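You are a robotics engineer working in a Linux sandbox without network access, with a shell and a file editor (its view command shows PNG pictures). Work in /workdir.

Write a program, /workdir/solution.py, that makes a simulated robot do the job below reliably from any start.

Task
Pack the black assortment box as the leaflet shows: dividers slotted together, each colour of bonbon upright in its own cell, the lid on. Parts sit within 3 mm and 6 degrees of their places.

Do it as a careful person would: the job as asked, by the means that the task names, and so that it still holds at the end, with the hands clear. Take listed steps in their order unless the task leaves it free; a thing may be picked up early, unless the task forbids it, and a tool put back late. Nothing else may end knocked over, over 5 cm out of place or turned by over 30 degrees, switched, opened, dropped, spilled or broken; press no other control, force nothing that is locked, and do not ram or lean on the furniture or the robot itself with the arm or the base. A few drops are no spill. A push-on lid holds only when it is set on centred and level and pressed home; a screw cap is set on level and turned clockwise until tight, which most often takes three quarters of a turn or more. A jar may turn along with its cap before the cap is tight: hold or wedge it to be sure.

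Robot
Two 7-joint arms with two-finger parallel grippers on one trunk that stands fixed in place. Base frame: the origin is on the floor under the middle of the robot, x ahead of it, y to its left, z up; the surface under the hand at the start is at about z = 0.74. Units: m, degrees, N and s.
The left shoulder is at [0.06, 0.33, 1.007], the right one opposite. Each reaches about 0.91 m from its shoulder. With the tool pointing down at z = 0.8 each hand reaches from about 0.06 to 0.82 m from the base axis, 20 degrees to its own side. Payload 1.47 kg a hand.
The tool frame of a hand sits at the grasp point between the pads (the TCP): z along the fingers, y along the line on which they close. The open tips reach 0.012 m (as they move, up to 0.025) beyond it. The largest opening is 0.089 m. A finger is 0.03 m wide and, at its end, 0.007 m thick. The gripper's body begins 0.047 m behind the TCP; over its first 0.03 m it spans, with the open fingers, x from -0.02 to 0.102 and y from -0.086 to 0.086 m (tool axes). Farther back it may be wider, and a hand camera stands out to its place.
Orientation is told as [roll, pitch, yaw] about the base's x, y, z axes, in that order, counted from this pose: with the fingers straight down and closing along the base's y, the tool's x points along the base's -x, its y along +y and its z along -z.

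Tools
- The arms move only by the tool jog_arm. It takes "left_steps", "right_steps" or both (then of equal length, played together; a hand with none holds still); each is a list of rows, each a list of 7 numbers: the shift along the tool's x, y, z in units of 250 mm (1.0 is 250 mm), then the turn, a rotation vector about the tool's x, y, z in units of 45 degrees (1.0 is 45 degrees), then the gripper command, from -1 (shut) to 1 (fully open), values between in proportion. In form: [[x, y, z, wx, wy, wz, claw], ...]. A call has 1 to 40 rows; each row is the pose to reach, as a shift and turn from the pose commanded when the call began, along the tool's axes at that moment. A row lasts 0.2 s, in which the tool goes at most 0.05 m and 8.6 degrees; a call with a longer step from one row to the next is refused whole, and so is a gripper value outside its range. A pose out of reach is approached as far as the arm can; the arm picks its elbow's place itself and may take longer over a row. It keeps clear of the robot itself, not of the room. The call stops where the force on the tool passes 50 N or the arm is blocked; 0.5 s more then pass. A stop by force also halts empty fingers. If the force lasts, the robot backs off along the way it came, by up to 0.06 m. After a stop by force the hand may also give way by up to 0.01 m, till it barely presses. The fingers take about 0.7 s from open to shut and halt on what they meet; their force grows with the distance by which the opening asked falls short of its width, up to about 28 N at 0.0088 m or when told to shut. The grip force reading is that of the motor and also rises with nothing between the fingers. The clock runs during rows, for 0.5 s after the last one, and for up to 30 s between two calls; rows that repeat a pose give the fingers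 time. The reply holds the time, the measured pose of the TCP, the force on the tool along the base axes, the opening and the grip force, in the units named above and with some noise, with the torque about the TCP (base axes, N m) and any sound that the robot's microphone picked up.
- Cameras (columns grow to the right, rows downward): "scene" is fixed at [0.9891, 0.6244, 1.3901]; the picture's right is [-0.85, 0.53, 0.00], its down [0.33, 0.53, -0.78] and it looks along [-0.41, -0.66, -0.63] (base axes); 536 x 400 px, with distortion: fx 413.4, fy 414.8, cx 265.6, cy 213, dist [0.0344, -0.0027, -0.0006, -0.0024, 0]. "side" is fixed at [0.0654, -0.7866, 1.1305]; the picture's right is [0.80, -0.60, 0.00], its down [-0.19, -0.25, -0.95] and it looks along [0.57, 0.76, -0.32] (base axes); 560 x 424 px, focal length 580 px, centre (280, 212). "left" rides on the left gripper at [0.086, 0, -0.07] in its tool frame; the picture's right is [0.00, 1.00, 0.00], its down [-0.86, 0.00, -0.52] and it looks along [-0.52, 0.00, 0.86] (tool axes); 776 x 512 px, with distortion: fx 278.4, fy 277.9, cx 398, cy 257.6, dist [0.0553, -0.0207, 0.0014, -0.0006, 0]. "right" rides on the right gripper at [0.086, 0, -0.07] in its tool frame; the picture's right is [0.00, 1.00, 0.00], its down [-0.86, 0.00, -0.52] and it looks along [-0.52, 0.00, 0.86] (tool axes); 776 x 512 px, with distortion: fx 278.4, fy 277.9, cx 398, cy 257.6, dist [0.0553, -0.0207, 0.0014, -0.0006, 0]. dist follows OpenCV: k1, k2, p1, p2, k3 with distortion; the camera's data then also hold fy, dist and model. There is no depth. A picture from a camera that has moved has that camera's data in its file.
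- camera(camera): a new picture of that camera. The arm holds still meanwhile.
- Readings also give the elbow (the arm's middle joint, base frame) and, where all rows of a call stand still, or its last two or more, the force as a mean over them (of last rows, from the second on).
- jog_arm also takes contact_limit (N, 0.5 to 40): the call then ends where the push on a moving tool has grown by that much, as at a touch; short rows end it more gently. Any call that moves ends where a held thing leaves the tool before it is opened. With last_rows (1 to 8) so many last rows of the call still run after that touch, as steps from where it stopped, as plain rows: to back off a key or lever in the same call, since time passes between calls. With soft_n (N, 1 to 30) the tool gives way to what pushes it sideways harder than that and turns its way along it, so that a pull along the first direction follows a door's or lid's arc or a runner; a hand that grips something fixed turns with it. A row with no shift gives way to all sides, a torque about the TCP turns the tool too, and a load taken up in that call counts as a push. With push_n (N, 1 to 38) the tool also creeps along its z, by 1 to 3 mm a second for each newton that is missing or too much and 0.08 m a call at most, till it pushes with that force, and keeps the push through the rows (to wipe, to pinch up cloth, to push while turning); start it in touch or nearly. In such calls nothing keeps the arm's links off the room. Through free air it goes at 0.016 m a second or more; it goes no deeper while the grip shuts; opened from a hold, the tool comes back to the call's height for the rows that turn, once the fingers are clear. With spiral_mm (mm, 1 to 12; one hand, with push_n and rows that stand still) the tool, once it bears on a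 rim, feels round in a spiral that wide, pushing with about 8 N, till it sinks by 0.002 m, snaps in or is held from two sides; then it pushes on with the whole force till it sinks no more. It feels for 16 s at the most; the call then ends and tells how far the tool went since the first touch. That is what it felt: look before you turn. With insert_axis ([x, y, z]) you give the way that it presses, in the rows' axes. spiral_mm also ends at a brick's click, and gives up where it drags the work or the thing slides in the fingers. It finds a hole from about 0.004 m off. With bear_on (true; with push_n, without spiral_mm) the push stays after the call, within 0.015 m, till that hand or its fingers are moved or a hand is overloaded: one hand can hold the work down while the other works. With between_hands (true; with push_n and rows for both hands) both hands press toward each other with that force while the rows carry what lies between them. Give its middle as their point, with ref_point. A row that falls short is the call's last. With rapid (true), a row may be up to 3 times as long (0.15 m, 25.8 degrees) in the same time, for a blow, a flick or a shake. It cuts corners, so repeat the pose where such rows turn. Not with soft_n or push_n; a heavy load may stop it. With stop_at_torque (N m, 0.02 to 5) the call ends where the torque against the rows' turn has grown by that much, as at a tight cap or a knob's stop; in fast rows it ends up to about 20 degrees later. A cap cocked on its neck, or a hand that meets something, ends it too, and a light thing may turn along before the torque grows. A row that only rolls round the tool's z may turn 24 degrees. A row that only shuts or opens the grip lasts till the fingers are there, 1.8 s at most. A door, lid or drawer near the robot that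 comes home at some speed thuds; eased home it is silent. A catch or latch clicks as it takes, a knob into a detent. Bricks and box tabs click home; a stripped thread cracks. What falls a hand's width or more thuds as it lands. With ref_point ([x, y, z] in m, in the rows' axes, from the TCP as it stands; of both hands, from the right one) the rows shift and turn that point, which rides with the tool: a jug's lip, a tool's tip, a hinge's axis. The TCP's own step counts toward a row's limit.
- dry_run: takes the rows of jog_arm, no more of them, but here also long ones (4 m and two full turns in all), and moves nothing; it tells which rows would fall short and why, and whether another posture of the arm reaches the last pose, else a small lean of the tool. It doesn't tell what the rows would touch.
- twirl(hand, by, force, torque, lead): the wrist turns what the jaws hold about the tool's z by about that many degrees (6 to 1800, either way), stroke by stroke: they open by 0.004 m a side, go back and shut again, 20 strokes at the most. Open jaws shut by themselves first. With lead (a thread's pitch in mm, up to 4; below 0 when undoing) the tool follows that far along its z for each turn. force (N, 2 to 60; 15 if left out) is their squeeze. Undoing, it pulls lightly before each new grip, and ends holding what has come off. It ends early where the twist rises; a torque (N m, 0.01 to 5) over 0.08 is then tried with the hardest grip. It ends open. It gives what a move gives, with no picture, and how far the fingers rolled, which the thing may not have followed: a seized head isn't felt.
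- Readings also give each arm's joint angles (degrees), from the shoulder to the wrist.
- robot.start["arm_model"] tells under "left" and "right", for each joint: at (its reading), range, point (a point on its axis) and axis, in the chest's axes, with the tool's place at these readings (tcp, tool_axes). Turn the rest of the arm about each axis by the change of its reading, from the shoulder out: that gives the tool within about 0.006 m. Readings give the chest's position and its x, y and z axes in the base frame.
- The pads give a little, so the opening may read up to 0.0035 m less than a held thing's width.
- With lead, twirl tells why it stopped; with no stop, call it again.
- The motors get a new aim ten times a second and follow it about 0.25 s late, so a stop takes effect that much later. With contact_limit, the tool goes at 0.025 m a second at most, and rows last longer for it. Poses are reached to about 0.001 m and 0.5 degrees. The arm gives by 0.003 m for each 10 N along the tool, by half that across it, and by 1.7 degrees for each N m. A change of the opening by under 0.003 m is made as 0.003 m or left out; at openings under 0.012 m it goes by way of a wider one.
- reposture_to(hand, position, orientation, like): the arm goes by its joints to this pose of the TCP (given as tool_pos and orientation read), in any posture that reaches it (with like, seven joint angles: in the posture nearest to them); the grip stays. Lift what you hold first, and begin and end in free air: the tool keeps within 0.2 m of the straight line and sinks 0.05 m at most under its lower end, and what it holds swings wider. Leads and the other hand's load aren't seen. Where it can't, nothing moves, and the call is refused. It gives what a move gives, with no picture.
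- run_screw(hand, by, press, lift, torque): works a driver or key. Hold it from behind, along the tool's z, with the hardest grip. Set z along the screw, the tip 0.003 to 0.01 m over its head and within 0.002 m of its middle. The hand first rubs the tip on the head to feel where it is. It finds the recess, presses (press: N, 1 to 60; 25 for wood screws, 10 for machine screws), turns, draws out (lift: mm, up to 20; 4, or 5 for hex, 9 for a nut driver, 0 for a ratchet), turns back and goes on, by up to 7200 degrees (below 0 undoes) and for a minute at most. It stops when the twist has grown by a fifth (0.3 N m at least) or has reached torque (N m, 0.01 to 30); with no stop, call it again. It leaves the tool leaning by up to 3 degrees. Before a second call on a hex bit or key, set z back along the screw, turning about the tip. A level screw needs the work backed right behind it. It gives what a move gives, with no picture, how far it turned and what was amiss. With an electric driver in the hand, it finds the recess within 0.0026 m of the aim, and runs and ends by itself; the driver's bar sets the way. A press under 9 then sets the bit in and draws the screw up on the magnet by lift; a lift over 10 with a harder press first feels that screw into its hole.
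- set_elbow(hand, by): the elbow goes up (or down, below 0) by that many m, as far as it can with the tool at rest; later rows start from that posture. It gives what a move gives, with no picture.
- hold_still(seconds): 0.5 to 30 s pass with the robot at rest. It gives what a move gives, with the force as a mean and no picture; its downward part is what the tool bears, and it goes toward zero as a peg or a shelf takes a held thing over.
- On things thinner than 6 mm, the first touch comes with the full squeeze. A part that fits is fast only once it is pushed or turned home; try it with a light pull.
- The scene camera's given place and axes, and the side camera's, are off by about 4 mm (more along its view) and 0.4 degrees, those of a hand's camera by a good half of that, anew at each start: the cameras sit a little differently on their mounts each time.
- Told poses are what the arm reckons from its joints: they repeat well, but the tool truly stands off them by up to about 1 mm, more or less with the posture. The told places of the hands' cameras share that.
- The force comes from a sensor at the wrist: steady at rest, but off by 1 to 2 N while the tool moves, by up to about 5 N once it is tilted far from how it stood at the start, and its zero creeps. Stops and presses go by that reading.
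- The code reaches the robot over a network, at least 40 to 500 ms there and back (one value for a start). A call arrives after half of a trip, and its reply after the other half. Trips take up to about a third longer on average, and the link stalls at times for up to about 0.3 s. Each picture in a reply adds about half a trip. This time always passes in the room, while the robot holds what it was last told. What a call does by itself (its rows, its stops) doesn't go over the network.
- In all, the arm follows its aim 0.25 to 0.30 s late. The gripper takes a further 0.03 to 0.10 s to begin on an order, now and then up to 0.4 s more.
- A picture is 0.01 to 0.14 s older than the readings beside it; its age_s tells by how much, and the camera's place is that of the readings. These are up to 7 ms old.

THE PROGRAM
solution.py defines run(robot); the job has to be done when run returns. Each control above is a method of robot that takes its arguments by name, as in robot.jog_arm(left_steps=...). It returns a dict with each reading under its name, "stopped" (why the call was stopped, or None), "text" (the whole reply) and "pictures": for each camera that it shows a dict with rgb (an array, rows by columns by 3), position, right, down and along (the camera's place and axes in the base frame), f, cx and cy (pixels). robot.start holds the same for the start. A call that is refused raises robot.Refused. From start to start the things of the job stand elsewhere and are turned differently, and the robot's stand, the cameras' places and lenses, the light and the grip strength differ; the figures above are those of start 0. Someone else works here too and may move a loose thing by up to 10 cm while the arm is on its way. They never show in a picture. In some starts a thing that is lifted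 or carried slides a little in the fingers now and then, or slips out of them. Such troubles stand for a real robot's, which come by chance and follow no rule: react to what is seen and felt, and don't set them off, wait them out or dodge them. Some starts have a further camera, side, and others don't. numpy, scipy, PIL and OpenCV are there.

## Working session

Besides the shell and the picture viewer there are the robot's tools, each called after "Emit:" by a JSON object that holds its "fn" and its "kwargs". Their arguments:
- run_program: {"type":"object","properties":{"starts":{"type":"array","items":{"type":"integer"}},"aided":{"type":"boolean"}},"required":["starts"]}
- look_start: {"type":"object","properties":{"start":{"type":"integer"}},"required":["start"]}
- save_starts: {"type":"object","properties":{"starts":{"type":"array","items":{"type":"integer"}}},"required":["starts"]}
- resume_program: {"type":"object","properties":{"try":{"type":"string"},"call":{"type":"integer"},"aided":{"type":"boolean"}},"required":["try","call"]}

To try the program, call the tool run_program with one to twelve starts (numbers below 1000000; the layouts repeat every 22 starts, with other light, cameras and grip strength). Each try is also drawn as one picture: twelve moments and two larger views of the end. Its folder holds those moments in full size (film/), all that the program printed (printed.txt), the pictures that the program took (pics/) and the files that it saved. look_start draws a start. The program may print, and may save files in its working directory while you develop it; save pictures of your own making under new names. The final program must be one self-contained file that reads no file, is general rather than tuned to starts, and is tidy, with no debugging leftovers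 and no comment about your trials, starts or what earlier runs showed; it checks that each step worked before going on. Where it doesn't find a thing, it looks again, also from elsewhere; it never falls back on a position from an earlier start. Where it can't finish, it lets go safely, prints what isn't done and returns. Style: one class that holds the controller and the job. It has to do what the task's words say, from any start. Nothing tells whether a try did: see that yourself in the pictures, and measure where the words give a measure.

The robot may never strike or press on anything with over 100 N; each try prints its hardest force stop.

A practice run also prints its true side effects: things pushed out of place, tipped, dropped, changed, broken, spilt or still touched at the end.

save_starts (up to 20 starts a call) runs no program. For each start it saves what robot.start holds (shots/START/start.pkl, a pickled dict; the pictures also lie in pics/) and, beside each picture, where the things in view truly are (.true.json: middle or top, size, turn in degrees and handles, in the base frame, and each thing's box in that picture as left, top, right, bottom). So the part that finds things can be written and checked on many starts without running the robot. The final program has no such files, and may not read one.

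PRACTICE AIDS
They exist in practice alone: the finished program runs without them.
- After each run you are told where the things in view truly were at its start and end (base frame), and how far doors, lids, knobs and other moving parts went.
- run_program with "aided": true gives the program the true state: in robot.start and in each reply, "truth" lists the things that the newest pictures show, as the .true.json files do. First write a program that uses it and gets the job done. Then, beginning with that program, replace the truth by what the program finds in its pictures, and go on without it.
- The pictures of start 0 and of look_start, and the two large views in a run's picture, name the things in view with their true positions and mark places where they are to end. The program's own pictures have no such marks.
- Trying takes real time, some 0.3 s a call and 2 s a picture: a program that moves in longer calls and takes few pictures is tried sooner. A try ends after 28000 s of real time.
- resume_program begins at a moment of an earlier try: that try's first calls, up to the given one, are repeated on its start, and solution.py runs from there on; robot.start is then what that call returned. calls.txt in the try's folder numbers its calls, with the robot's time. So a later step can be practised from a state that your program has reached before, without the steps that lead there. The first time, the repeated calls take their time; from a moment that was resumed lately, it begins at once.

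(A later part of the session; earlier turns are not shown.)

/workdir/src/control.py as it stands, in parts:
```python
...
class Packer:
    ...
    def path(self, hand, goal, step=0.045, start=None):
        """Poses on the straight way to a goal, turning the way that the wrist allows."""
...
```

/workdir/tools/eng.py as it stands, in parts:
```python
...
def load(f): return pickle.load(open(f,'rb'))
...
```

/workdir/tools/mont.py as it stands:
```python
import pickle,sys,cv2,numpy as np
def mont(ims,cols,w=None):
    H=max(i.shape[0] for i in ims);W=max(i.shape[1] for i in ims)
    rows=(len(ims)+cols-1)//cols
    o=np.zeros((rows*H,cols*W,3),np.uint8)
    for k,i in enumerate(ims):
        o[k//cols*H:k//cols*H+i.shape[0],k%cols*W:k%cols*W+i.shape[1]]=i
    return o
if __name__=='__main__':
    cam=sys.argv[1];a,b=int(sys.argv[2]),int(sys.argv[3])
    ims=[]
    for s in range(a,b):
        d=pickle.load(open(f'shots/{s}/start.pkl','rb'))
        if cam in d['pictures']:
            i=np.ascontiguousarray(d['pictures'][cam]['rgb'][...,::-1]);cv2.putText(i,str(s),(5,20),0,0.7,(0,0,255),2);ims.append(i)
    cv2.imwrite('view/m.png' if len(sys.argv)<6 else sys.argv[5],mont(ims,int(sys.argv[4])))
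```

```bash
cd /workdir; sed -n 421,810p src/control.py; cat build.sh; cat tools/devwrap.py
```

```text
                self.park()
                for views in self.survey(stations).values():
                    self.go_through(name, views)
        thing = self.surest(name, 0.0)
        if not thing:
            raise RuntimeError(f'the {name} was not found')
        self.last_seen[name] = thing.pose[:3, 3]
        return thing

    # Planning

    def room(self, tool):
        """How far the hand is from the leaflet, which leans back, and from other big things."""
        points = apply(tool, BODY_POINTS)
        return read_map(self.to_tall, points - 0.3 * (points[:, 2:] - TABLE) * X).min() - MAP_CELL

    def strain(self, hand, tool):
        """The cost of a tool pose for an arm: reach, twist and room."""
        low, high = posture(hand, tool), posture(hand, tool @ frame(-HOVER * Z))
        return (3 * shortfall(min(low.spare, high.spare) - 0.003, 0.025) + 2 * shortfall(165 - abs(low.twist), 70)
                + 4 * shortfall(self.room(tool) - 0.002, 0.04) - 1.5 * min(low.spare, 0.15)
                + shortfall(apply(tool, BODY_POINTS)[:, 2].min() - TABLE - 0.03, 0.025))

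    def crowding(self, thing, grip):
        """The cost of the hand coming near other things in a grip, or of trying a failed grip again."""
        tool = thing.pose @ grip.pose
        fingers, body = apply(tool, finger_points(grip.wide)), apply(tool, BODY_POINTS)
        others = [other for other in self.obstacles() if other.name != thing.name or apart(other.pose, thing.pose) > 0.022]
        nearest = min(distance_to(other, np.r_[fingers, body]).min() for other in others)
        low = np.maximum(read_map(self.to_low, fingers), fingers[:, 2] - TABLE - 0.014)
        return (5 * (1 - min(nearest, 0.016) / 0.016) ** 2 + 4 * (1 - low / 0.014).clip(0).mean()
                + 2 * shortfall(fingers[:, 2].min() - TABLE + 0.004, 0.01)
                + (np.degrees(tool[2, 1]) / 5) ** 2 * (thing.name in FLAVOURS)
                + sum(cost for bad, cost in self.bad_grips if apart(tool, bad) < 0.008 and (tool[:3, :3] * bad[:3, :3]).sum() > 2.8))

    def plan(self, thing, grips, places):
        """The cheapest hand, grip and place in the box for a thing."""
        plans = [Record(name=thing.name, hand=hand, grip=grip, cost=cost + self.strain(hand, thing.pose @ grip.pose))
                 for grip in grips for cost in [grip.cost + self.crowding(thing, grip)] for hand in grip.hands]
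        best = None
        for plan in sorted(plans, key=lambda plan: plan.cost):
            if best and plan.cost > best.cost + 0.3:
                break
            if not plan.grip.makeshift:
                cost, plan.place = min(((self.strain(plan.hand, self.box @ place @ plan.grip.pose), place)
                                        for place in places), key=lambda pair: pair[0])
                plan.cost += cost
            best = plan if not best or plan.cost < best.cost else best
        return best

    # Taking and letting go

    def fetch(self, name, places):
        """Finds a thing and gets it into a hand so that it can go to one of the places."""
        for _ in range(12):
            thing = self.locate(name)
            plan = self.plan(thing, grips_for(thing), places)
            if plan.cost > 40:
                self.forget(thing)
                continue
            self.park(but=plan.hand)
            load = self.take(thing, plan)
            if load and load.grip.makeshift:
                load = self.hand_over(load, places) if name in DIVIDERS else None
                if not load:
                    self.start_afresh(name, plan.hand)
            if load:
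                return load
        raise RuntimeError(f'the {name} could not be gripped')

    def take(self, thing, plan, in_sight=1.0):
        """Studies a thing from above and again with the fingers round it, then grips it. Returns the load."""
        hand, grip = plan.hand, plan.grip
        self.gap[hand] = grip.wide
        if not self.travel(hand, thing.pose @ grip.pose @ frame(-HOVER * Z)):
            self.bad_grips.append((thing.pose @ grip.pose, 3.0))
            return None
        self.bad_grips.append((thing.pose @ grip.pose, 0.4))
        view = self.look(hand)
        seen = self.confirm(thing, view, in_sight)
        if not seen:
            return None
        if self.crowding(seen, grip) > self.crowding(thing, grip) + 2:
            self.remember(seen)
            return None
        goal = seen.pose @ grip.pose @ frame(-0.005 * (grip.width == HIGH) * Z)
        near = self.path(hand, goal @ frame(-0.032 * Z), 0.01)
        reached = self.jog({hand: near + self.path(hand, goal, 0.005, near[-1])}, contact_limit=4)
        seen = self.study(seen, [view, self.look(hand)], grip)
        if seen.share < 0.55 * in_sight:
            self.forget(*self.sightings_of(thing))
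        elif not lean_alike(seen.pose, thing.pose):
            self.remember(seen)
        elif reached and self.close_on(hand, seen.pose @ grip.pose, grip):
            self.forget(*self.sightings_of(seen))
            self.loads[hand] = changed(plan, held=self.squared(inv(self.tool[hand]) @ seen.pose, grip))
            return self.loads[hand]
        else:
            self.remember(seen)
            self.bad_grips += [(seen.pose @ grip.pose @ turn(Z, flip), 3.0) for flip in (0, 180)]
        self.let_go(hand, grip.wide)
        return None

    def confirm(self, thing, view, in_sight):
        """The thing as a close view shows it, if it is still where it was thought to be."""
        near = [other for other in self.notice(view) if other.name == thing.name and apart(other.pose, thing.pose) < 0.015]
        seen = refine(thing, [view], (8, 5, 3, 2))
        if thing.name in FLAVOURS:
            seen = near[0] if near else best_stance(seen, [view])
            known = near or lean(seen.pose) > 100 or has_its_colour(seen, view)
            if known and seen.share > 0.55 and apart(seen.pose, thing.pose) < 0.015:
                return shifted(thing, seen)
        elif seen.share > 0.65 * in_sight and seen.doubt[0] < 0.0022 and apart(seen.pose, thing.pose) < 0.012:
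            return seen
        self.forget(*self.sightings_of(thing))
        if near:
            self.remember(near[0])
        return None

    @staticmethod
    def study(thing, views, grip):
        """The thing as two close views show it; a bonbon keeps its axes unless it leans otherwise than thought."""
        if thing.name in FLAVOURS:
            seen = best_stance(thing, views)
            return shifted(thing, seen) if lean_alike(seen.pose, thing.pose) else seen
        seen = refine(thing, views)
        seen.share = max(seen.share, refine(seen, views[-1:]).share)
        return right_way_up(seen, views) if grip.width == HIGH else seen

    def close_on(self, hand, goal, grip):
        """Centres the fingers and closes them; True if they then hold the thing's width."""
        if grip.width == HIGH:
            self.settle(hand, goal @ frame(-0.004 * Z), 0.001)
            self.move(hand, goal @ frame(0.002 * Z), 0.0008, contact_limit=1.5)
        elif not self.settle(hand, goal, 0.001):
            return False
        self.set_gap(hand, grip.tight)
        return self.holding(hand, grip)

    def holding(self, hand, grip):
        gap = self.readings[hand + '_finger_gap']
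        return max(grip.tight + 0.0008, grip.width - 0.004) < gap < grip.width + 0.003

    @staticmethod
    def squared(held, grip):
        """A pose in the hand once the fingers have centred the thing and squared it up."""
        meant = inv(grip.pose)
        change = Rotation.from_matrix(held[:3, :3] @ meant[:3, :3].T).as_rotvec(degrees=True)
        return frame((held[0, 3], meant[1, 3], held[2, 3]), (turn(Y, change[1]) @ meant)[:3, :3])

    def hand_over(self, load, places):
        """Passes a divider that is held by its edges to the other hand, which takes it by its faces."""
        giver, side = load.hand, HANDS[load.hand]
        taker = next(hand for hand in HANDS if hand != giver)
        self.move(giver, self.aim[giver] @ frame(-0.012 * Z), 0.004)
        meeting = frame((0.46, 0.015 * side, TABLE + 0.12)) @ turn(X, -45 * side) @ pointing((0, 0, 0), 180)
        if not self.holding(giver, load.grip) or not self.travel(giver, meeting) or not self.holding(giver, load.grip):
            return None
        thing = Record(name=load.name, pose=self.tool[giver] @ load.held, hidden=0.0)
        grips = [changed(grip, hands=(taker,)) for grip in face_grips(load.name) for tool in [thing.pose @ grip.pose]
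                 if tool[0, 0] > 0.98 and abs(tool[0, 3] - meeting[0, 3]) > 0.03]
        passed = self.take(thing, self.plan(thing, grips, places), in_sight=0.55)
        self.forget(*self.sightings_of(thing))
        if passed:
            self.let_go(giver, 0.034)
        self.rest(giver if passed else taker)
        return passed

    def let_go(self, hand, gap):
        self.loads.pop(hand, None)
        self.set_gap(hand, gap)
        self.move(hand, self.aim[hand] @ frame(-0.045 * Z), 0.015)

    def set_down(self, load):
        """Puts a held thing on a free spot of the table: upright, or on its side where the wrist can't right it."""
        def cost(tool):
            angle = lean(tool @ load.held)
            return self.strain(hand, tool) + (angle if angle < 40 else 48 + abs(angle - 90)) / 8 - lean(tool) / 100

        hand, spots = load.hand, table_grid(0.02).reshape(-1, 3)
        free = np.min([read_map(self.to_low, spots)] + [distance_to(thing, spots) for thing in self.obstacles()], 0)
        spot = spots[np.argmax(free.clip(0, 0.09) - 0.15 * norm(spots - (0.48, self.tool[hand][1, 3], TABLE), axis=1))]
        origin = spot + 0.016 * (load.name in FLAVOURS) * Z
        tools = [pointing((0, 0, 0), yaw, tilt) for yaw in range(0, 360, 30) for tilt in range(-20, 55, 5)]
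        goal = min((frame(origin - (tool @ load.held)[:3, 3]) @ tool for tool in tools), key=cost)
        if self.travel(hand, raised(goal, 0.015)):
            self.move(hand, raised(goal, -0.006), 0.0015, contact_limit=2)

    def empty(self, hand):
        """Sets down what a hand still holds and opens it."""
        load = self.loads.get(hand)
        if load and self.holding(hand, load.grip):
            self.set_down(load)
        if load:
            self.let_go(hand, load.grip.wide)

    def start_afresh(self, name, hand):
        """After a slip or a failed try: frees the hand and looks for the thing where it was last."""
        self.empty(hand)
        self.last_seen[name] = self.tool[hand][:3, 3]
        self.search(name, self.last_seen[name])

    # Putting things into the box

    def carry(self, load, height):
        """Brings a load over its place and sees how it lies in the hand. Returns the box's pose, or None."""
        hand = load.hand
        if not self.travel(hand, self.over(self.box, load, height)) or not self.holding(hand, load.grip):
            return None
        view = self.look(hand)
        if load.name not in FLAVOURS:
            slack = (3, 2, 2, 2, 2, 1) if load.name == 'lid' else (3, 0.3, 0.7, 0, 0, 0.3)
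            held = fit_thing(load.name, load.held, [changed(view, camera=self.mount[hand])], slack, (12, 6, 3, 2))
            load.held = held.pose if held.share > 0.6 else load.held
        box = self.refit_box(view)
        return box.pose if box.seen or load.name == 'lid' else None

    @staticmethod
    def over(box, load, height):
        """The tool pose that holds a load at this height over its place."""
        return raised(box @ load.place, height) @ inv(load.held)

    def slide_home(self, load, shifts, force):
        """Lowers a divider or the lid into its seat, a little to one side wherever it meets the rim."""
        hand = load.hand
        for shift in shifts:
            box = self.carry(load, 0.034)
            if box is None:
                return False
            aim = frame((box @ load.place)[:3, :3] @ (*shift, 0) / 1000) @ box
            self.move(hand, self.over(aim, load, 0.021), 0.005)
            self.move(hand, self.over(aim, load, -0.005), 0.0015, contact_limit=3)
            if (self.tool[hand] - self.over(aim, load, 0))[2, 3] < 0.012:
                self.move(hand, raised(self.aim[hand], -0.014), 0.002, contact_limit=force)
                if (self.tool[hand] - self.over(aim, load, 0))[2, 3] < 0.007:
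                    self.let_go(hand, load.grip.width + 0.012)
                    return self.is_seated(load)
        return False

    def is_seated(self, load):
        """Whether the top of a divider or of the lid is where it belongs, seen from one side or else the other."""
        for aside in sorted(apply(self.box @ load.place, [-0.03 * Y, 0.03 * Y]), key=norm):
            view = self.look_down(load.hand, aside, 0.2)
            if load.name == 'lid':
                seat, slack = self.box @ load.place, (2, 2, 3, 1, 2, 2)
            else:
                seat, slack = self.refit_box(view).pose @ load.place, (0.7, 0.7, 3, 0, 3, 1)
            seen = fit_thing(load.name, seat, [view], slack, hidden=HIGH)
            if seen.share > 0.65 and abs(seen.pose - seat)[:3, 3].max() < 0.004 and lean(seen.pose) < 5:
                return True
        return False

    def drop_in(self, load):
        """Lets a bonbon go with the finger tips just over the dividers, as no cell has room for them."""
        hand = load.hand
        box = self.carry(load, 0.036)
        if box is None:
            return False
        goal = with_tips_at(self.over(box, load, 0), load.grip.width, box[2, 3] + FLOOR + HIGH + 0.0018)
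        self.move(hand, goal, 0.004, contact_limit=4)
        if not self.settle(hand, goal, (0.0005, 0.0005, 0.001)) or not self.holding(hand, load.grip):
            return False
        self.let_go(hand, 0.03)
        return self.centre(hand, load.name)

    def centre(self, hand, name):
        """Looks down into a bonbon's cell and pushes it to the middle; True once it is seen upright there."""
        misses = 0
        for pushes in range(7):
            view = self.look_down(hand, (self.box @ CELLS[name])[:3, 3] - 0.012 * misses * X, 0.18)
            seat = self.refit_box(view).pose @ CELLS[name]
            offset = offset_in_cell(name, seat, view)
            if offset is None:
                misses += 1
            elif norm(offset) < (0.002 if pushes < 4 else 0.0026):
                return True
            else:
                hand = self.nudge(seat[:3, 3], offset)
            if misses == 3:
                break
        return False

    def straddle(self, place, way, gap):
        """Sets a hand's fingers along a way about a place in a cell, just over the dividers.

        Returns the hand, the pose meant for it and whether it got there.
        """
        tips = place[2] - DOME_HEIGHT + HIGH + 0.0012
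        hand, tool = min(((hand, with_tips_at(pointing(place, bearing(way) + side), gap, tips))
                          for hand in HANDS for side in (-90, 90)), key=lambda pair: self.strain(*pair))
        self.park(but=hand)
        self.gap[hand] = gap
        there = self.travel(hand, raised(tool, 0.015)) and self.move(hand, tool, 0.003, contact_limit=3)
        return hand, tool, there and self.settle(hand, tool, 0.0006)

    def nudge(self, middle, offset):
        """Pushes a bonbon back by its offset with one finger tip. Returns the hand used."""
        hand, _, there = self.straddle(middle + offset, offset, 0.026)
        if there:
            self.move(hand, frame(-offset - 0.0046 * unit(offset)) @ self.aim[hand], 0.001, contact_limit=3)
        self.move(hand, frame(0.02 * Z + 0.004 * unit(offset)) @ self.aim[hand], 0.005)
        return hand

    def lift_out(self, name, middle, shift):
        """Takes a bonbon from a cell to the table.

        One finger pushes it to the wall and works its way down behind it. Then the hand rolls, so
        that this finger gets under the bonbon's middle while the other stays over the low rim.
        """
        def way():
            return (low - self.aim[hand])[:3, 3]

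        out = self.box[:3, 1] * np.sign((middle - self.box[:3, 3]) @ self.box[:3, 1])
        grip = grip_at(pointing((0, 0, 0.002), 0), 0.034, 0.03, 2 * DOME, 0)
        hand, tool, there = self.straddle(middle + shift * out, out, grip.wide)
        low = frame((0.0063 - shift) * out + (RIM - FLOOR - HIGH - 0.0004) * Z) @ tool
        for back in (0.007, 0.004, 0.003):
            if there and way()[2] < -0.002:
                self.move(hand, frame((way() @ out + 0.0065) * out) @ self.aim[hand], 0.0015, contact_limit=3)
                self.move(hand, frame(np.clip(way() @ out, -back, 0) * out) @ self.aim[hand], 0.002)
                self.move(hand, raised(self.aim[hand], way()[2]), 0.001, contact_limit=3)
        if there and way()[2] >= -0.002:
            tips = frame(middle + 0.005 * out + 0.002 * Z, (turn(np.cross(out, Z), 10) @ tool)[:3, :3])
            self.gap[hand] = grip.tight
            self.move(hand, tips @ frame(-tip_depth(grip.tight) * Z), 0.001, contact_limit=3)
            while grip.tight > 0.022 and self.squeeze(hand) < 2:
                grip.tight -= 0.003
                self.set_gap(hand, grip.tight)
            grip.width = self.readings[hand + '_finger_gap']
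        if self.holding(hand, grip):
            self.loads[hand] = Record(name=name, hand=hand, grip=grip, held=inv(grip.pose))
            self.move(hand, raised(self.aim[hand], 0.025), 0.004)
            self.start_afresh(name, hand)
        else:
            self.let_go(hand, grip.wide)

    def squeeze(self, hand):
        """The force with which both fingers press on a thing."""
        return self.readings[hand + '_grasp_force'] - abs(self.readings[hand + '_wrist_force'] @ self.tool[hand][:3, 1])

    def check_cells(self):
        """One look at all the cells, and a closer one wherever it leaves a doubt."""
        view = self.look_down('left', self.box[:3, 3], 0.18)
        box = self.refit_box(view).pose
        for name, seat in CELLS.items():
            offset = offset_in_cell(name, box @ seat, view)
            if (offset is None or norm(offset) > 0.0022) and not self.centre('left', name):
                raise RuntimeError(f'the {name} no longer stands in the middle of its cell')

    def put(self, name, seat):
        """One step of the leaflet, tried afresh until the part is seen in its seat."""
        yaws = range(0, 360, 30 if name in FLAVOURS else 180)
        for _ in range(6):
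            load = self.fetch(name, [seat @ turn(Z, yaw) for yaw in yaws])
            if name in FLAVOURS:
                placed = self.drop_in(load)
            elif name in DIVIDERS:
                placed = self.slide_home(load, [(0, 0), (1.1, 0), (-1.1, 0), (2.4, 0), (-2.4, 0)], 6)
            else:
                placed = self.slide_home(load, [(0, 0), (1.5, 1.5), (-1.5, -1.5), (1.5, -1.5), (-1.5, 1.5)], 16)
            if placed:
                return
            self.start_afresh(name, load.hand)
            if name in FLAVOURS and not self.surest(name, 0.6) and self.centre(load.hand, name):
                return
        raise RuntimeError(f'the {name} would not go into its place')

    def pack(self):
        """Follows the leaflet; where a step can't be finished, lets go and tells what is left."""
        try:
            self.get_bearings()
            for name, seat in STEPS:
                if name == 'lid':
                    self.check_cells()
                self.put(name, seat)
                self.done.append((name, seat))
        except (RuntimeError, self.robot.Refused) as trouble:
            print(f'Stopped: {trouble}. Not done: ' + ', '.join(name for name, _ in STEPS[len(self.done):]) + '.')
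        if self.to_tall is not None:
            for hand in HANDS:
                self.empty(hand)
            self.park()


def run(robot):
    Packer(robot).pack()
#!/bin/sh
# ./build.sh dev|final
cd /workdir
cat src/vision.py src/control.py > /tmp/sol.py
[ "$1" = dev ] && cat tools/devwrap.py >> /tmp/sol.py
[ -n "$2" ] && cat "$2" >> /tmp/sol.py
python -m py_compile /tmp/sol.py && cp /tmp/sol.py solution.py && wc -l solution.py

# ---- development logging ----
import pickle as _pk, traceback as _tb, copy as _cp, glob as _gl
_log = open('log.txt', 'w'); _S = Record(n=0, views=[], packer=None, cur=[], states={})
def L(*a): print(*a, file=_log, flush=True)
def _r(v, k=1, n=1): return '[' + ' '.join(f'{x * k:.{n}f}' for x in np.ravel(v)) + ']'
def _rv(T): return Rotation.from_matrix(T[:3, :3]).as_rotvec(degrees=True)
_SKIP = ('<module>', 'run', 'pack', 'put', 'w', 'jog', '_jog', '_look', '<genexpr>', '_plan', '_fit', 'glide', 'move', 'traced', 'fetch', '<listcomp>')
def _who(): return '/'.join(f.name for f in _tb.extract_stack()[:-2] if f.name not in _SKIP and 'solution' in f.filename)
def _truth(name, p):
    c = [t for t in _S.cur if name.split()[0] in t['name']]
    if not c: return ''
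    t = min(c, key=lambda t: norm(np.array(t['centre']) - p))
    return f"TRUE {_r(t['centre'], 1e3, 0)} y{t['yaw']:.0f} t{t['tilt']}"
class _Robot:
    def __init__(s, r): s.r = r; s.start = r.start; s.Refused = r.Refused
    def __getattr__(s, k):
        def w(**kw):
            try: o = getattr(s.r, k)(**kw)
            except s.Refused as e: L('!! REFUSED', k, e); raise
            _S.n += 1; _S.last = o
            if k == 'camera': _S.cur = o.get('truth') or []
            if k == 'reposture_to': L(f"{_S.n} !! REPOSTURE {kw['hand']} {o[kw['hand'] + '_joint angles']} {o['stopped']}")
            return o
        return w
_jog0, _look0, _plan0, _fit0, _run0 = Packer.jog, Packer.look, Packer.plan, fit_thing, run
def _jog(s, paths, **o):
    r = _jog0(s, paths, **o); R = s.readings
    for h, p in paths.items():
        e = s.tool[h][:3, 3] - p[-1][:3, 3]
        note = [l[:170] for l in R['text'].split('\n') if not l.startswith(('left_', 'right_', 't:', 'chest', 'left joints', 'right joints'))]
        if any('left the tool' in l or 'reach' in l or 'blocked' in l or 'heard' in l or 'sound' in l for l in note): note.insert(0, '!!')
        L(f"{_S.n} t{R['t']:.0f} {_who()} {h[0]} {_r(s.tool[h][:3, 3], 1e3)} e{_r(e, 1e3)}{norm(_rv(s.tool[h] @ inv(p[-1]))):.1f} F{_r(R[h + '_wrist_force'])} g{R[h + '_finger_gap'] * 1e3:.1f}/{R[h + '_grasp_force']} q{_r(np.array(R[h + '_joint angles'])[[0, 2, 6]], 1, 0)}", *note)
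    return r
def _look(s, h):
    v = _look0(s, h); p = _S.last['pictures'][h]
    _S.views.append(dict(n=_S.n, hand=h, who=_who(), pic={k: x for k, x in p.items() if k != 'rgb'}, tool=v.tool, mount=s.mount[h], gap=v.gap, truth=_S.cur, box=s.box))
    _S.packer = s; L(f'{_S.n} LOOK {_who()} {h[0]}')
    if h in s.loads:
        ld = s.loads[h]; P = s.tool[h] @ ld.held; c = apply(P, {'lid': 0.026}.get(ld.name, 0.011 if ld.name in DIVIDERS else 0.001) * Z)
        T = [t for t in _S.cur if ld.name.split()[0] in t['name']]
        if T: t = min(T, key=lambda t: norm(t['centre'] - c)); L(f"   HELD {ld.name} true-thought(tool) {_r((t['centre'] - c) @ s.tool[h][:3, :3], 1e3)} tilt {t['tilt']} vs {lean(P):.0f}")
    return v
def _plan(s, thing, *a, **k):
    p = _plan0(s, thing, *a, **k); t = thing.pose @ p.grip.pose
    L(f'   PLAN {thing.name} {_r(thing.pose[:3, 3], 1e3, 0)} lean {lean(thing.pose):.0f} {p.hand} yaw {wrap(bearing(t[:, 1]) - 90):.0f} tilt {np.degrees(np.arcsin(t[2, 0])):.0f} cost {p.cost:.2f} crowd {s.crowding(thing, p.grip):.2f} room {s.room(t):.3f} twist {posture(p.hand, t).twist:.0f} spare {posture(p.hand, t).spare:.3f}')
    return p
def _line(f, pose, w):
    d = inv(pose) @ f.pose
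    L(f'   FIT {w} {f.name} {_r(f.pose[:3, 3], 1e3)} y{bearing(f.pose[:, 0]):.1f} l{lean(f.pose):.1f} d{_r(f.pose[:3, 3] - pose[:3, 3], 1e3)}{_r(_rv(d))} {f.share:.2f}/{f.count}', _truth(f.name, f.pose[:3, 3]) if f.pose[2, 3] > .5 else '')
def _fit(name, pose, views, *a, **k):
    f = _fit0(name, pose, views, *a, **k); w = _who()
    if 'find_' not in w and 'best_stance' not in w and '_in_cell' not in w: _line(f, pose, w.replace('/refine', '').split('/')[-1])
    return f
Packer.jog, Packer.look, Packer.plan, fit_thing = _jog, _look, _plan, _fit
_bs0, _ff0 = best_stance, find_fallen
def best_stance(b, v): f = _bs0(b, v); _line(f, b.pose, 'stance'); return f
_oc0 = offset_in_cell
def offset_in_cell(n, seat, v):
    o = _oc0(n, seat, v)
    L('   !! CELL none' if o is None else '   CELL ' + _r(o[:2], 1e3), n, _r(seat[:2, 3], 1e3), _truth(n, seat[:3, 3]))
    return o
def find_fallen(*a):
    fs = _ff0(*a)
    for f in fs: _line(f, f.pose, 'fallen')
    return fs
def _trace(name):
    f = getattr(Packer, name)
    def traced(s, *a, **k):
        if name == 'put': _S.states[_S.n] = _cp.deepcopy({k: v for k, v in vars(s).items() if k not in ('robot', 'readings')}); L('== PUT', a[0], 'at call', _S.n)
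        elif name != 'take': L('   !!', name, *[x for x in a if isinstance(x, str)])
        r = f(s, *a, **k)
        if name == 'take' and not r: L('   !! take failed', a[0].name)
        return r
    setattr(Packer, name, traced)
for _n in ('put', 'take', 'search', 'nudge', 'hand_over', 'set_down', 'start_afresh', 'search_box', 'lift_out'): _trace(_n)
def dump():
    s = _S.packer; _S.states[_S.n] = {k: v for k, v in vars(s).items() if k not in ('robot', 'readings')}
    _pk.dump(dict(views=_S.views, mount=s.mount, to_tall=s.to_tall, to_low=s.to_low, sightings=s.sightings, states=_S.states), open('views.pkl', 'wb'))
def run(robot):
    try: _run0(_Robot(robot))
    except Exception: L('!!', _tb.format_exc()); print(_tb.format_exc()[-300:])
    dump()
def revive(robot, name, call):
    """A Packer as it was at a call where a put began (or at the end of that try)."""
    D = _pk.load(open(f'/workdir/runs/{name}/views.pkl', 'rb'))
    r = _Robot(robot); st = dict(r.hold_still(seconds=0.5)); st['pictures'] = {h: r.camera(camera=h)['pictures'][h] for h in HANDS}; r.start = st
    s = Packer(r); _S.packer = s
    if 'states' in D: vars(s).update({k: v for k, v in D['states'][call].items() if k not in ('aim', 'tool', 'gap', 'loads')})
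    else: s.mount = D['mount']; s.to_tall, s.to_low = D['to_tall'], D['to_low']; s.box = D['views'][-1]['box']
    for t in s.sightings: t.hidden = getattr(t, 'hidden', 0.008 * getattr(t, 'in_holder', 0))
    return s

def go_on(robot, name, call, upto=10, prepare=None):
    try:
        s = revive(robot, name, call)
        if prepare: prepare(s)
        for nm, seat in STEPS[len(s.done):upto]:
            s.put(nm, seat); s.done.append((nm, seat))
        s.park()
    except Exception: L('!!', _tb.format_exc()); print(_tb.format_exc()[-300:])
    dump()
```

```bash
cd /workdir; ls shots | tr '\n' ' '; ls shots/5 shots/5/pics; python - <<'E'
import json,glob
for f in sorted(glob.glob('shots/5/pics/*scene*.true.json')):
    d=json.load(open(f)); 
    for t in (d if isinstance(d,list) else d.get('things',d)): print(t)
E
cat tools/rv.py
```

```text
0 1 10 11 12 13 14 15 16 17 18 19 2 20 21 22 23 24 25 26 27 28 29 3 30 31 32 33 34 35 36 37 38 39 4 5 6 7 8 9 shots/5:
pics
start.pkl

shots/5/pics:
000_left.json
000_left.png
000_left.true.json
000_right.json
000_right.png
000_right.true.json
000_scene.json
000_scene.png
000_scene.true.json
000_side.json
000_side.png
000_side.true.json
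{'name': 'long divider', 'centre': [0.59, 0.278, 0.755], 'size': [0.123, 0.002, 0.022], 'yaw': -107.0, 'tilt': 0, 'foot_top_z': [0.744, 0.766], 'box': [231, 154, 235, 191]}
{'name': 'short divider', 'centre': [0.513, 0.301, 0.755], 'size': [0.081, 0.002, 0.022], 'yaw': -107.0, 'tilt': 0, 'foot_top_z': [0.744, 0.766], 'box': [196, 159, 200, 185]}
{'name': 'short divider', 'centre': [0.552, 0.29, 0.755], 'size': [0.081, 0.002, 0.022], 'yaw': -107.0, 'tilt': 0, 'foot_top_z': [0.744, 0.766], 'box': [214, 159, 218, 185]}
{'name': 'lemon bonbon', 'centre': [0.4, -0.178, 0.753], 'size': [0.029, 0.028, 0.026], 'yaw': -109.0, 'tilt': 0, 'foot_top_z': [0.74, 0.765], 'box': [187, 346, 205, 367]}
{'name': 'espresso bonbon', 'centre': [0.747, -0.127, 0.753], 'size': [0.029, 0.028, 0.026], 'yaw': 64.0, 'tilt': 0, 'foot_top_z': [0.74, 0.765], 'box': [366, 274, 382, 292]}
{'name': 'cherry bonbon', 'centre': [0.499, -0.112, 0.753], 'size': [0.029, 0.028, 0.026], 'yaw': 136.0, 'tilt': 0, 'foot_top_z': [0.74, 0.765], 'box': [235, 301, 252, 320]}
{'name': 'apricot bonbon', 'centre': [0.494, 0.146, 0.753], 'size': [0.029, 0.028, 0.026], 'yaw': 38.0, 'tilt': 0, 'foot_top_z': [0.74, 0.765], 'box': [200, 210, 213, 226]}
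{'name': 'coconut bonbon', 'centre': [0.797, -0.349, 0.753], 'size': [0.029, 0.028, 0.026], 'yaw': 94.0, 'tilt': 0, 'foot_top_z': [0.74, 0.765], 'box': [457, 366, 477, 388]}
{'name': 'lime bonbon', 'centre': [0.543, 0.085, 0.753], 'size': [0.029, 0.028, 0.026], 'yaw': -59.0, 'tilt': 0, 'foot_top_z': [0.74, 0.765], 'box': [229, 224, 244, 241]}
{'name': 'clear gift lid', 'centre': [0.737, 0.366, 0.766], 'size': [0.138, 0.096, 0.052], 'yaw': -68.0, 'tilt': 0, 'foot_top_z': [0.74, 0.792], 'box': [248, 117, 314, 166]}
{'name': 'divider holder', 'centre': [0.552, 0.29, 0.746], 'size': [0.144, 0.11, 0.012], 'yaw': -107.0, 'tilt': 0, 'foot_top_z': [0.74, 0.752], 'box': [189, 155, 241, 198]}
{'name': 'rose bonbon', 'centre': [0.602, -0.158, 0.761], 'size': [0.029, 0.028, 0.026], 'yaw': -90.0, 'tilt': 0, 'foot_top_z': [0.748, 0.773], 'box': [299, 302, 316, 322]}
{'name': 'marble slab', 'centre': [0.633, -0.185, 0.744], 'size': [0.22, 0.124, 0.008], 'yaw': -90.0, 'tilt': 0, 'foot_top_z': [0.74, 0.748], 'box': [275, 271, 392, 391]}
{'name': 'assortment box', 'centre': [0.653, 0.06, 0.751], 'size': [0.14, 0.098, 0.022], 'yaw': -90.0, 'tilt': 0, 'foot_top_z': [0.74, 0.762], 'box': [259, 202, 326, 259]}
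{'name': 'blueberry bonbon', 'centre': [0.664, -0.212, 0.761], 'size': [0.029, 0.028, 0.026], 'yaw': -90.0, 'tilt': 0, 'foot_top_z': [0.748, 0.773], 'box': [344, 317, 362, 338]}
import sys,pickle,glob,os
sys.path.insert(0,'/workdir/tools')
exec(open('/workdir/src/vision.py').read()+open('/workdir/src/control.py').read())
from mont import mont
np.set_printoptions(precision=4,suppress=True,linewidth=200)
def rundir(k): return glob.glob(f'/workdir/runs/{int(k):03d}_*')[0] if isinstance(k,int) else '/workdir/runs/'+k
def loadrun(k):
    d=rundir(k);D=pickle.load(open(d+'/views.pkl','rb'));D['dir']=d
    fs=[f for f in sorted(glob.glob(d+'/pics/*.png'),key=lambda f:int(os.path.basename(f).split('_')[0])) if not os.path.basename(f).startswith('000')]
    for m,f in zip(D['views'][::-1],fs[::-1]): m['file']=f
    return D
def getview(D,m):
    if isinstance(m,int): m=[v for v in D['views'] if v['n']==m][0]
    p=dict(m['pic']);p['rgb']=cv2.imread(m['file'])[...,::-1]
    v=make_view(p,m['tool'],D['mount'][m['hand']],m['gap']);v.meta=m;v.rgb=p['rgb'];v.mount=D['mount'][m['hand']];return v
def overlay(v,P,crop=None,sc=2,im=None,col=(0,255,0)):
    if im is None: im=cv2.resize(np.ascontiguousarray(v.rgb[...,::-1]),None,fx=sc,fy=sc,interpolation=cv2.INTER_CUBIC)
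    for u,w in project(v,P): cv2.circle(im,(int(round((u+.5)*sc-.5)),int(round((w+.5)*sc-.5))),1,col,-1)
    return im if crop is None else im[crop[1]*sc:crop[3]*sc,crop[0]*sc:crop[2]*sc]
def mapimg(D):
    im=np.zeros(D['to_tall'].shape+(3,),np.uint8)+200;im[D['to_low']==0]=(120,120,120);im[D['to_tall']==0]=(0,0,160)
    for s in D['sightings']:
        c=((s.pose[:2,3]-AREA[0])/MAP_CELL).round().astype(int);cv2.circle(im,(int(c[1]),int(c[0])),3,(0,160,0) if s.name in FLAVOURS else (200,0,0),-1)
    return np.ascontiguousarray(im[::-1,::-1])
```

```bash
cd /workdir; python - <<'E'
import json,glob
for k in range(40):
    out=[]
    for f in sorted(glob.glob(f'shots/{k}/pics/*.true.json')):
        d=json.load(open(f))
        for t in (d if isinstance(d,list) else d.get('things',d)):
            if 'leaf' in t['name']: out.append((f.split('_')[-1][:-10],t['box'],t['centre'],t['yaw'],t['size'],t['tilt']))
    print(k,[(o[0],o[1]) for o in out], out[0][2:] if out else '')
E
```

```text
0 [] 
1 [] 
2 [] 
3 [] 
4 [] 
5 [] 
6 [] 
7 [] 
8 [] 
9 [] 
10 [('left', [121, 348, 378, 491]), ('right', [336, 363, 624, 495]), ('scene', [320, 76, 481, 280]), ('side', [376, 82, 560, 316])] ([0.858, -0.219, 0.873], -89.0, [0.42, 0.193, 0.265], 0)
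11 [] 
12 [('left', [-23, 350, 303, 541]), ('right', [265, 349, 585, 536]), ('scene', [297, 151, 490, 421]), ('side', [355, 131, 517, 280])] ([0.947, -0.197, 0.873], -101.0, [0.42, 0.193, 0.265], 0)
13 [] 
14 [] 
15 [] 
16 [] 
17 [] 
18 [] 
19 [] 
20 [('left', [-24, 324, 327, 541]), ('right', [233, 303, 567, 469]), ('scene', [56, 13, 252, 235]), ('side', [344, 98, 560, 340])] ([0.83, -0.191, 0.873], -94.0, [0.42, 0.193, 0.265], 0)
21 [] 
22 [] 
23 [] 
24 [] 
25 [] 
26 [] 
27 [] 
28 [('left', [123, 355, 377, 497]), ('right', [289, 311, 566, 510]), ('scene', [130, 33, 321, 257]), ('side', [350, 33, 560, 301])] ([0.879, -0.026, 0.873], -83.0, [0.42, 0.193, 0.265], 0)
29 [] 
30 [] 
31 [] 
32 [] 
33 [] 
34 [] 
35 [] 
36 [] 
37 [] 
38 [] 
39 [] 
```

```bash
cd /workdir; python - <<'E'
import cv2,numpy as np,os
ims=[]
for k in range(22):
    row=[]
    f=f'shots/{k}/pics/000_side.png'
    if not os.path.exists(f): f=f'shots/{k+22}/pics/000_side.png'
    if not os.path.exists(f): f=f'shots/{k}/pics/000_scene.png'
    im=cv2.resize(cv2.imread(f'shots/{k}/pics/000_scene.png'),(400,300)); cv2.putText(im,str(k),(5,25),0,0.8,(0,0,255),2); ims.append(im)
ims+= [ims[0]*0]*3
cv2.imwrite('/tmp/o.png',np.vstack([np.hstack(ims[k:k+5]) for k in range(0,25,5)]))
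E
ls runs | tail -14; ls runs/035_start44/pics | head -20
```

```text
033_start17
034_start20
035_start44
035_start45
035_start46
035_start48
035_start49
035_start50
035_start51
035_start52
035_start53
035_start54
035_start56
035_start58
000_left.json
000_left.png
000_right.json
000_right.png
000_scene.json
000_scene.png
000_side.json
000_side.png
003_left.json
003_left.png
004_right.json
004_right.png
006_left.json
006_left.png
007_right.json
007_right.png
010_left.json
010_left.png
011_right.json
011_right.png
```

View /tmp/o.png

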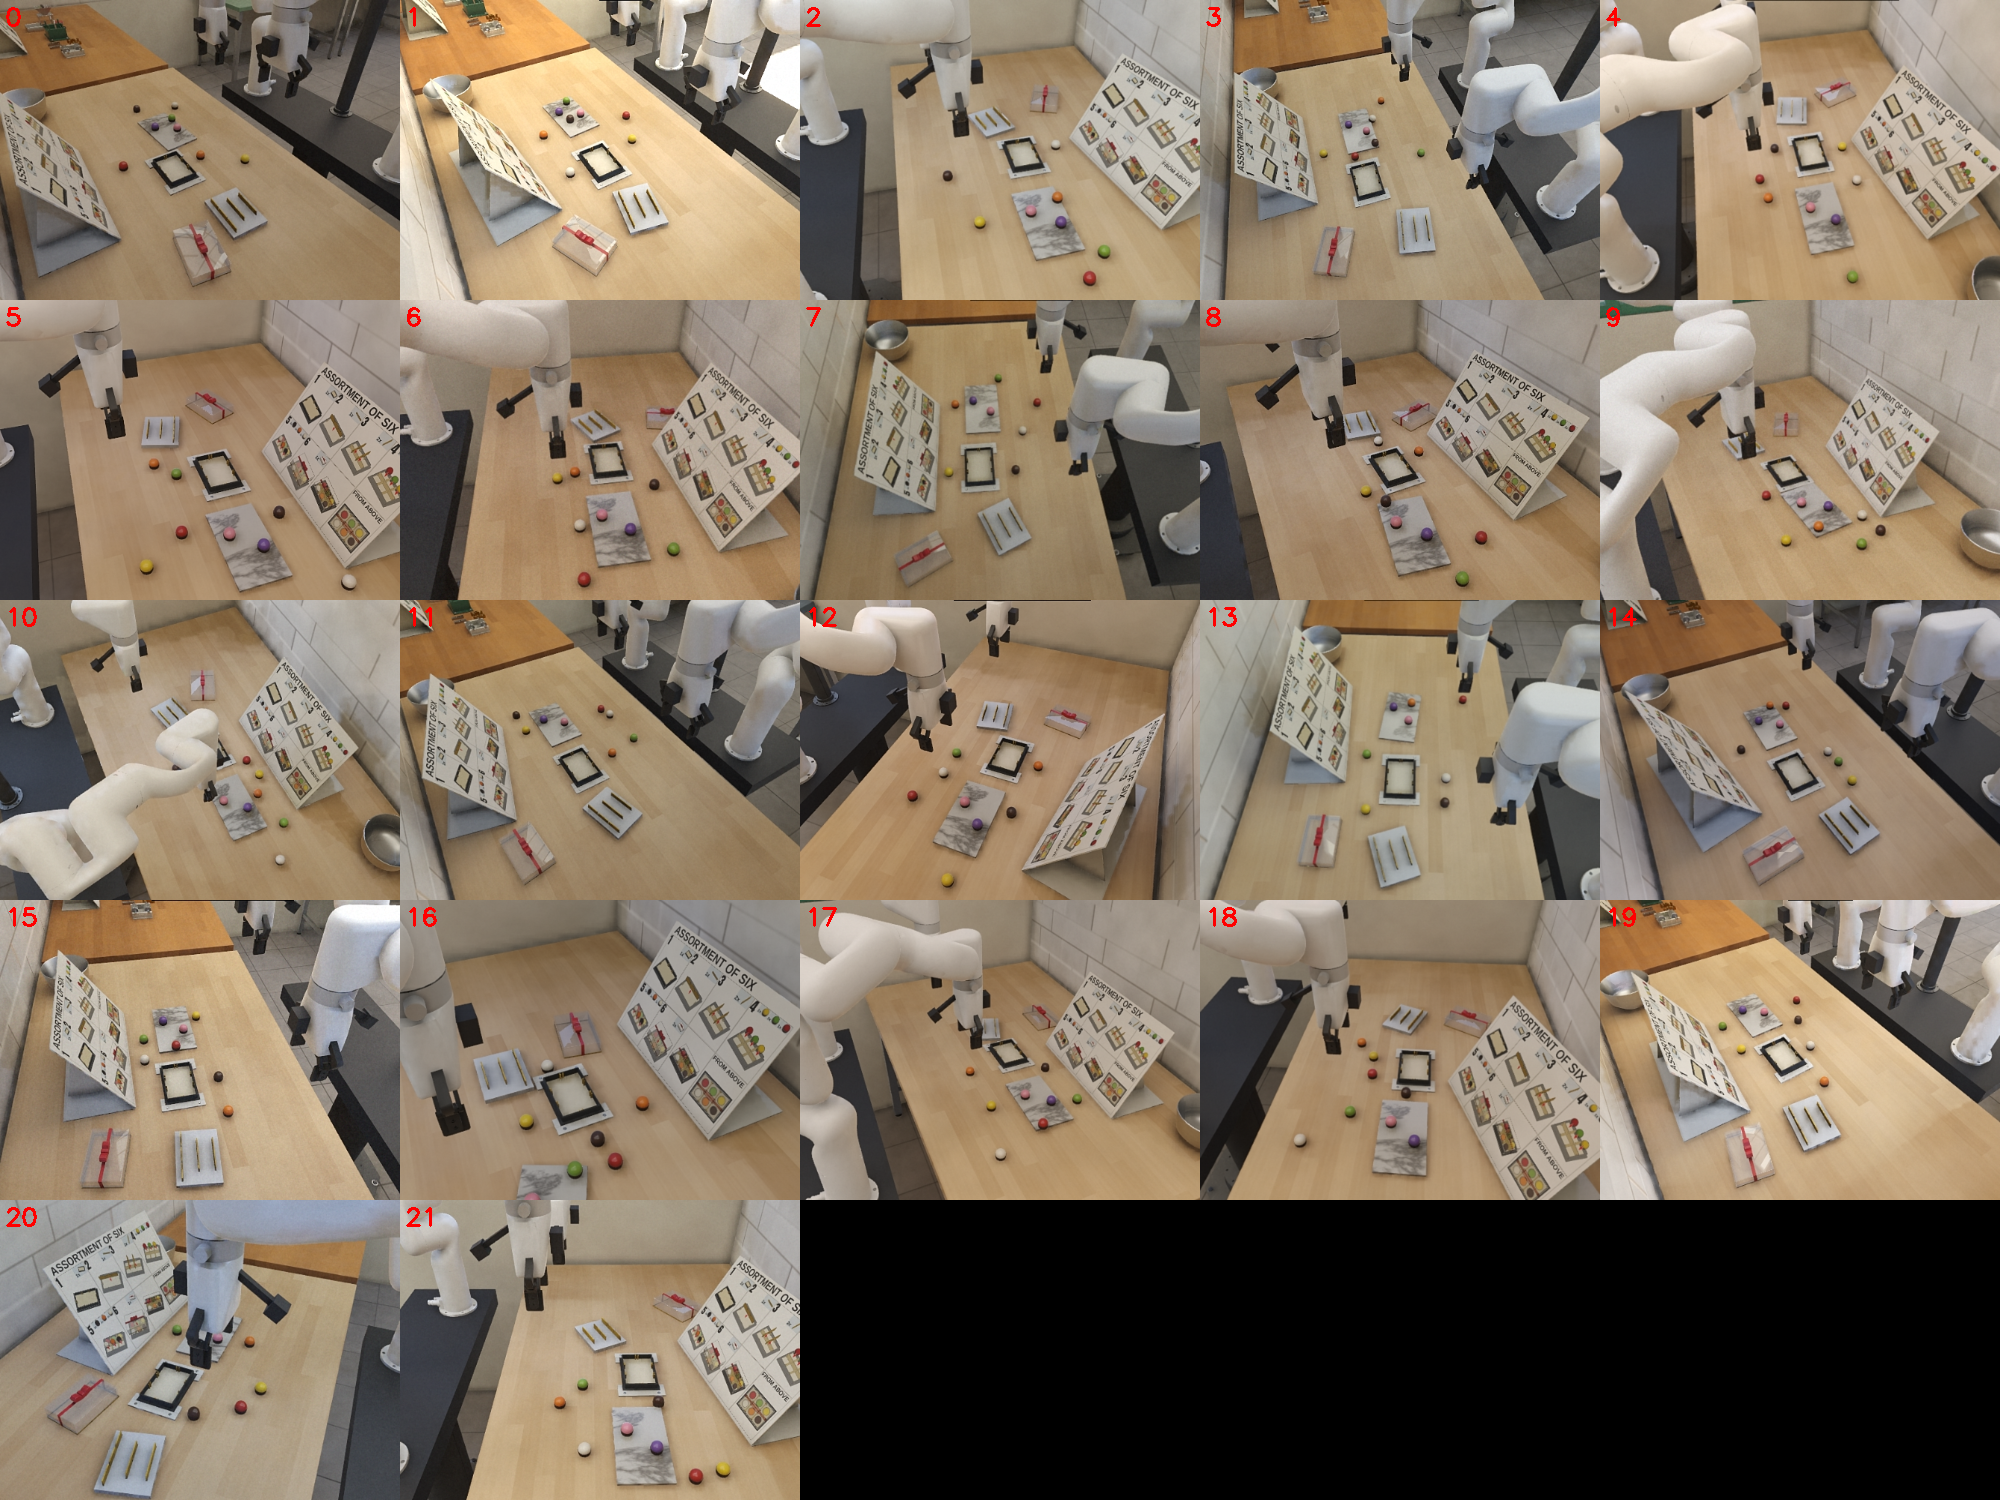

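```bash
cd /workdir; python - <<'E'
import cv2,numpy as np,os
P={2:(1160-800,198),4:(1925-1600,205),5:(345,530-300),6:(738-400,510-300),8:(1525-1200,485-300),9:(1880-1600,500-300),10:(305,778-600),16:(710-400,1098-900),17:(1110-800,1085-900),18:(1540-1200,1165-900),12:(1050-800,848-600),20:(178,1320-1200),21:(765-400,1410-1200),7:(925-800,440-300),3:(1270-1200,135),13:(1335-1200,690-600),11:(497-400,735-600),15:(122,1040-900)}
ims=[]
for k,(x,y) in P.items():
    im=cv2.imread(f'shots/{k}/pics/000_scene.png'); im=cv2.copyMakeBorder(im,60,60,60,60,0)
    x=int(x*536/400)+60;y=int(y*400/300)+60
    c=cv2.resize(im[y-40:y+40,x-40:x+40],(300,300),interpolation=cv2.INTER_CUBIC); cv2.putText(c,str(k),(5,25),0,0.8,(0,0,255),2); ims.append(c)
cv2.imwrite('/tmp/o.png',np.vstack([np.hstack(ims[k:k+6]) for k in range(0,18,6)]))
E
```

```text
(no output)
```

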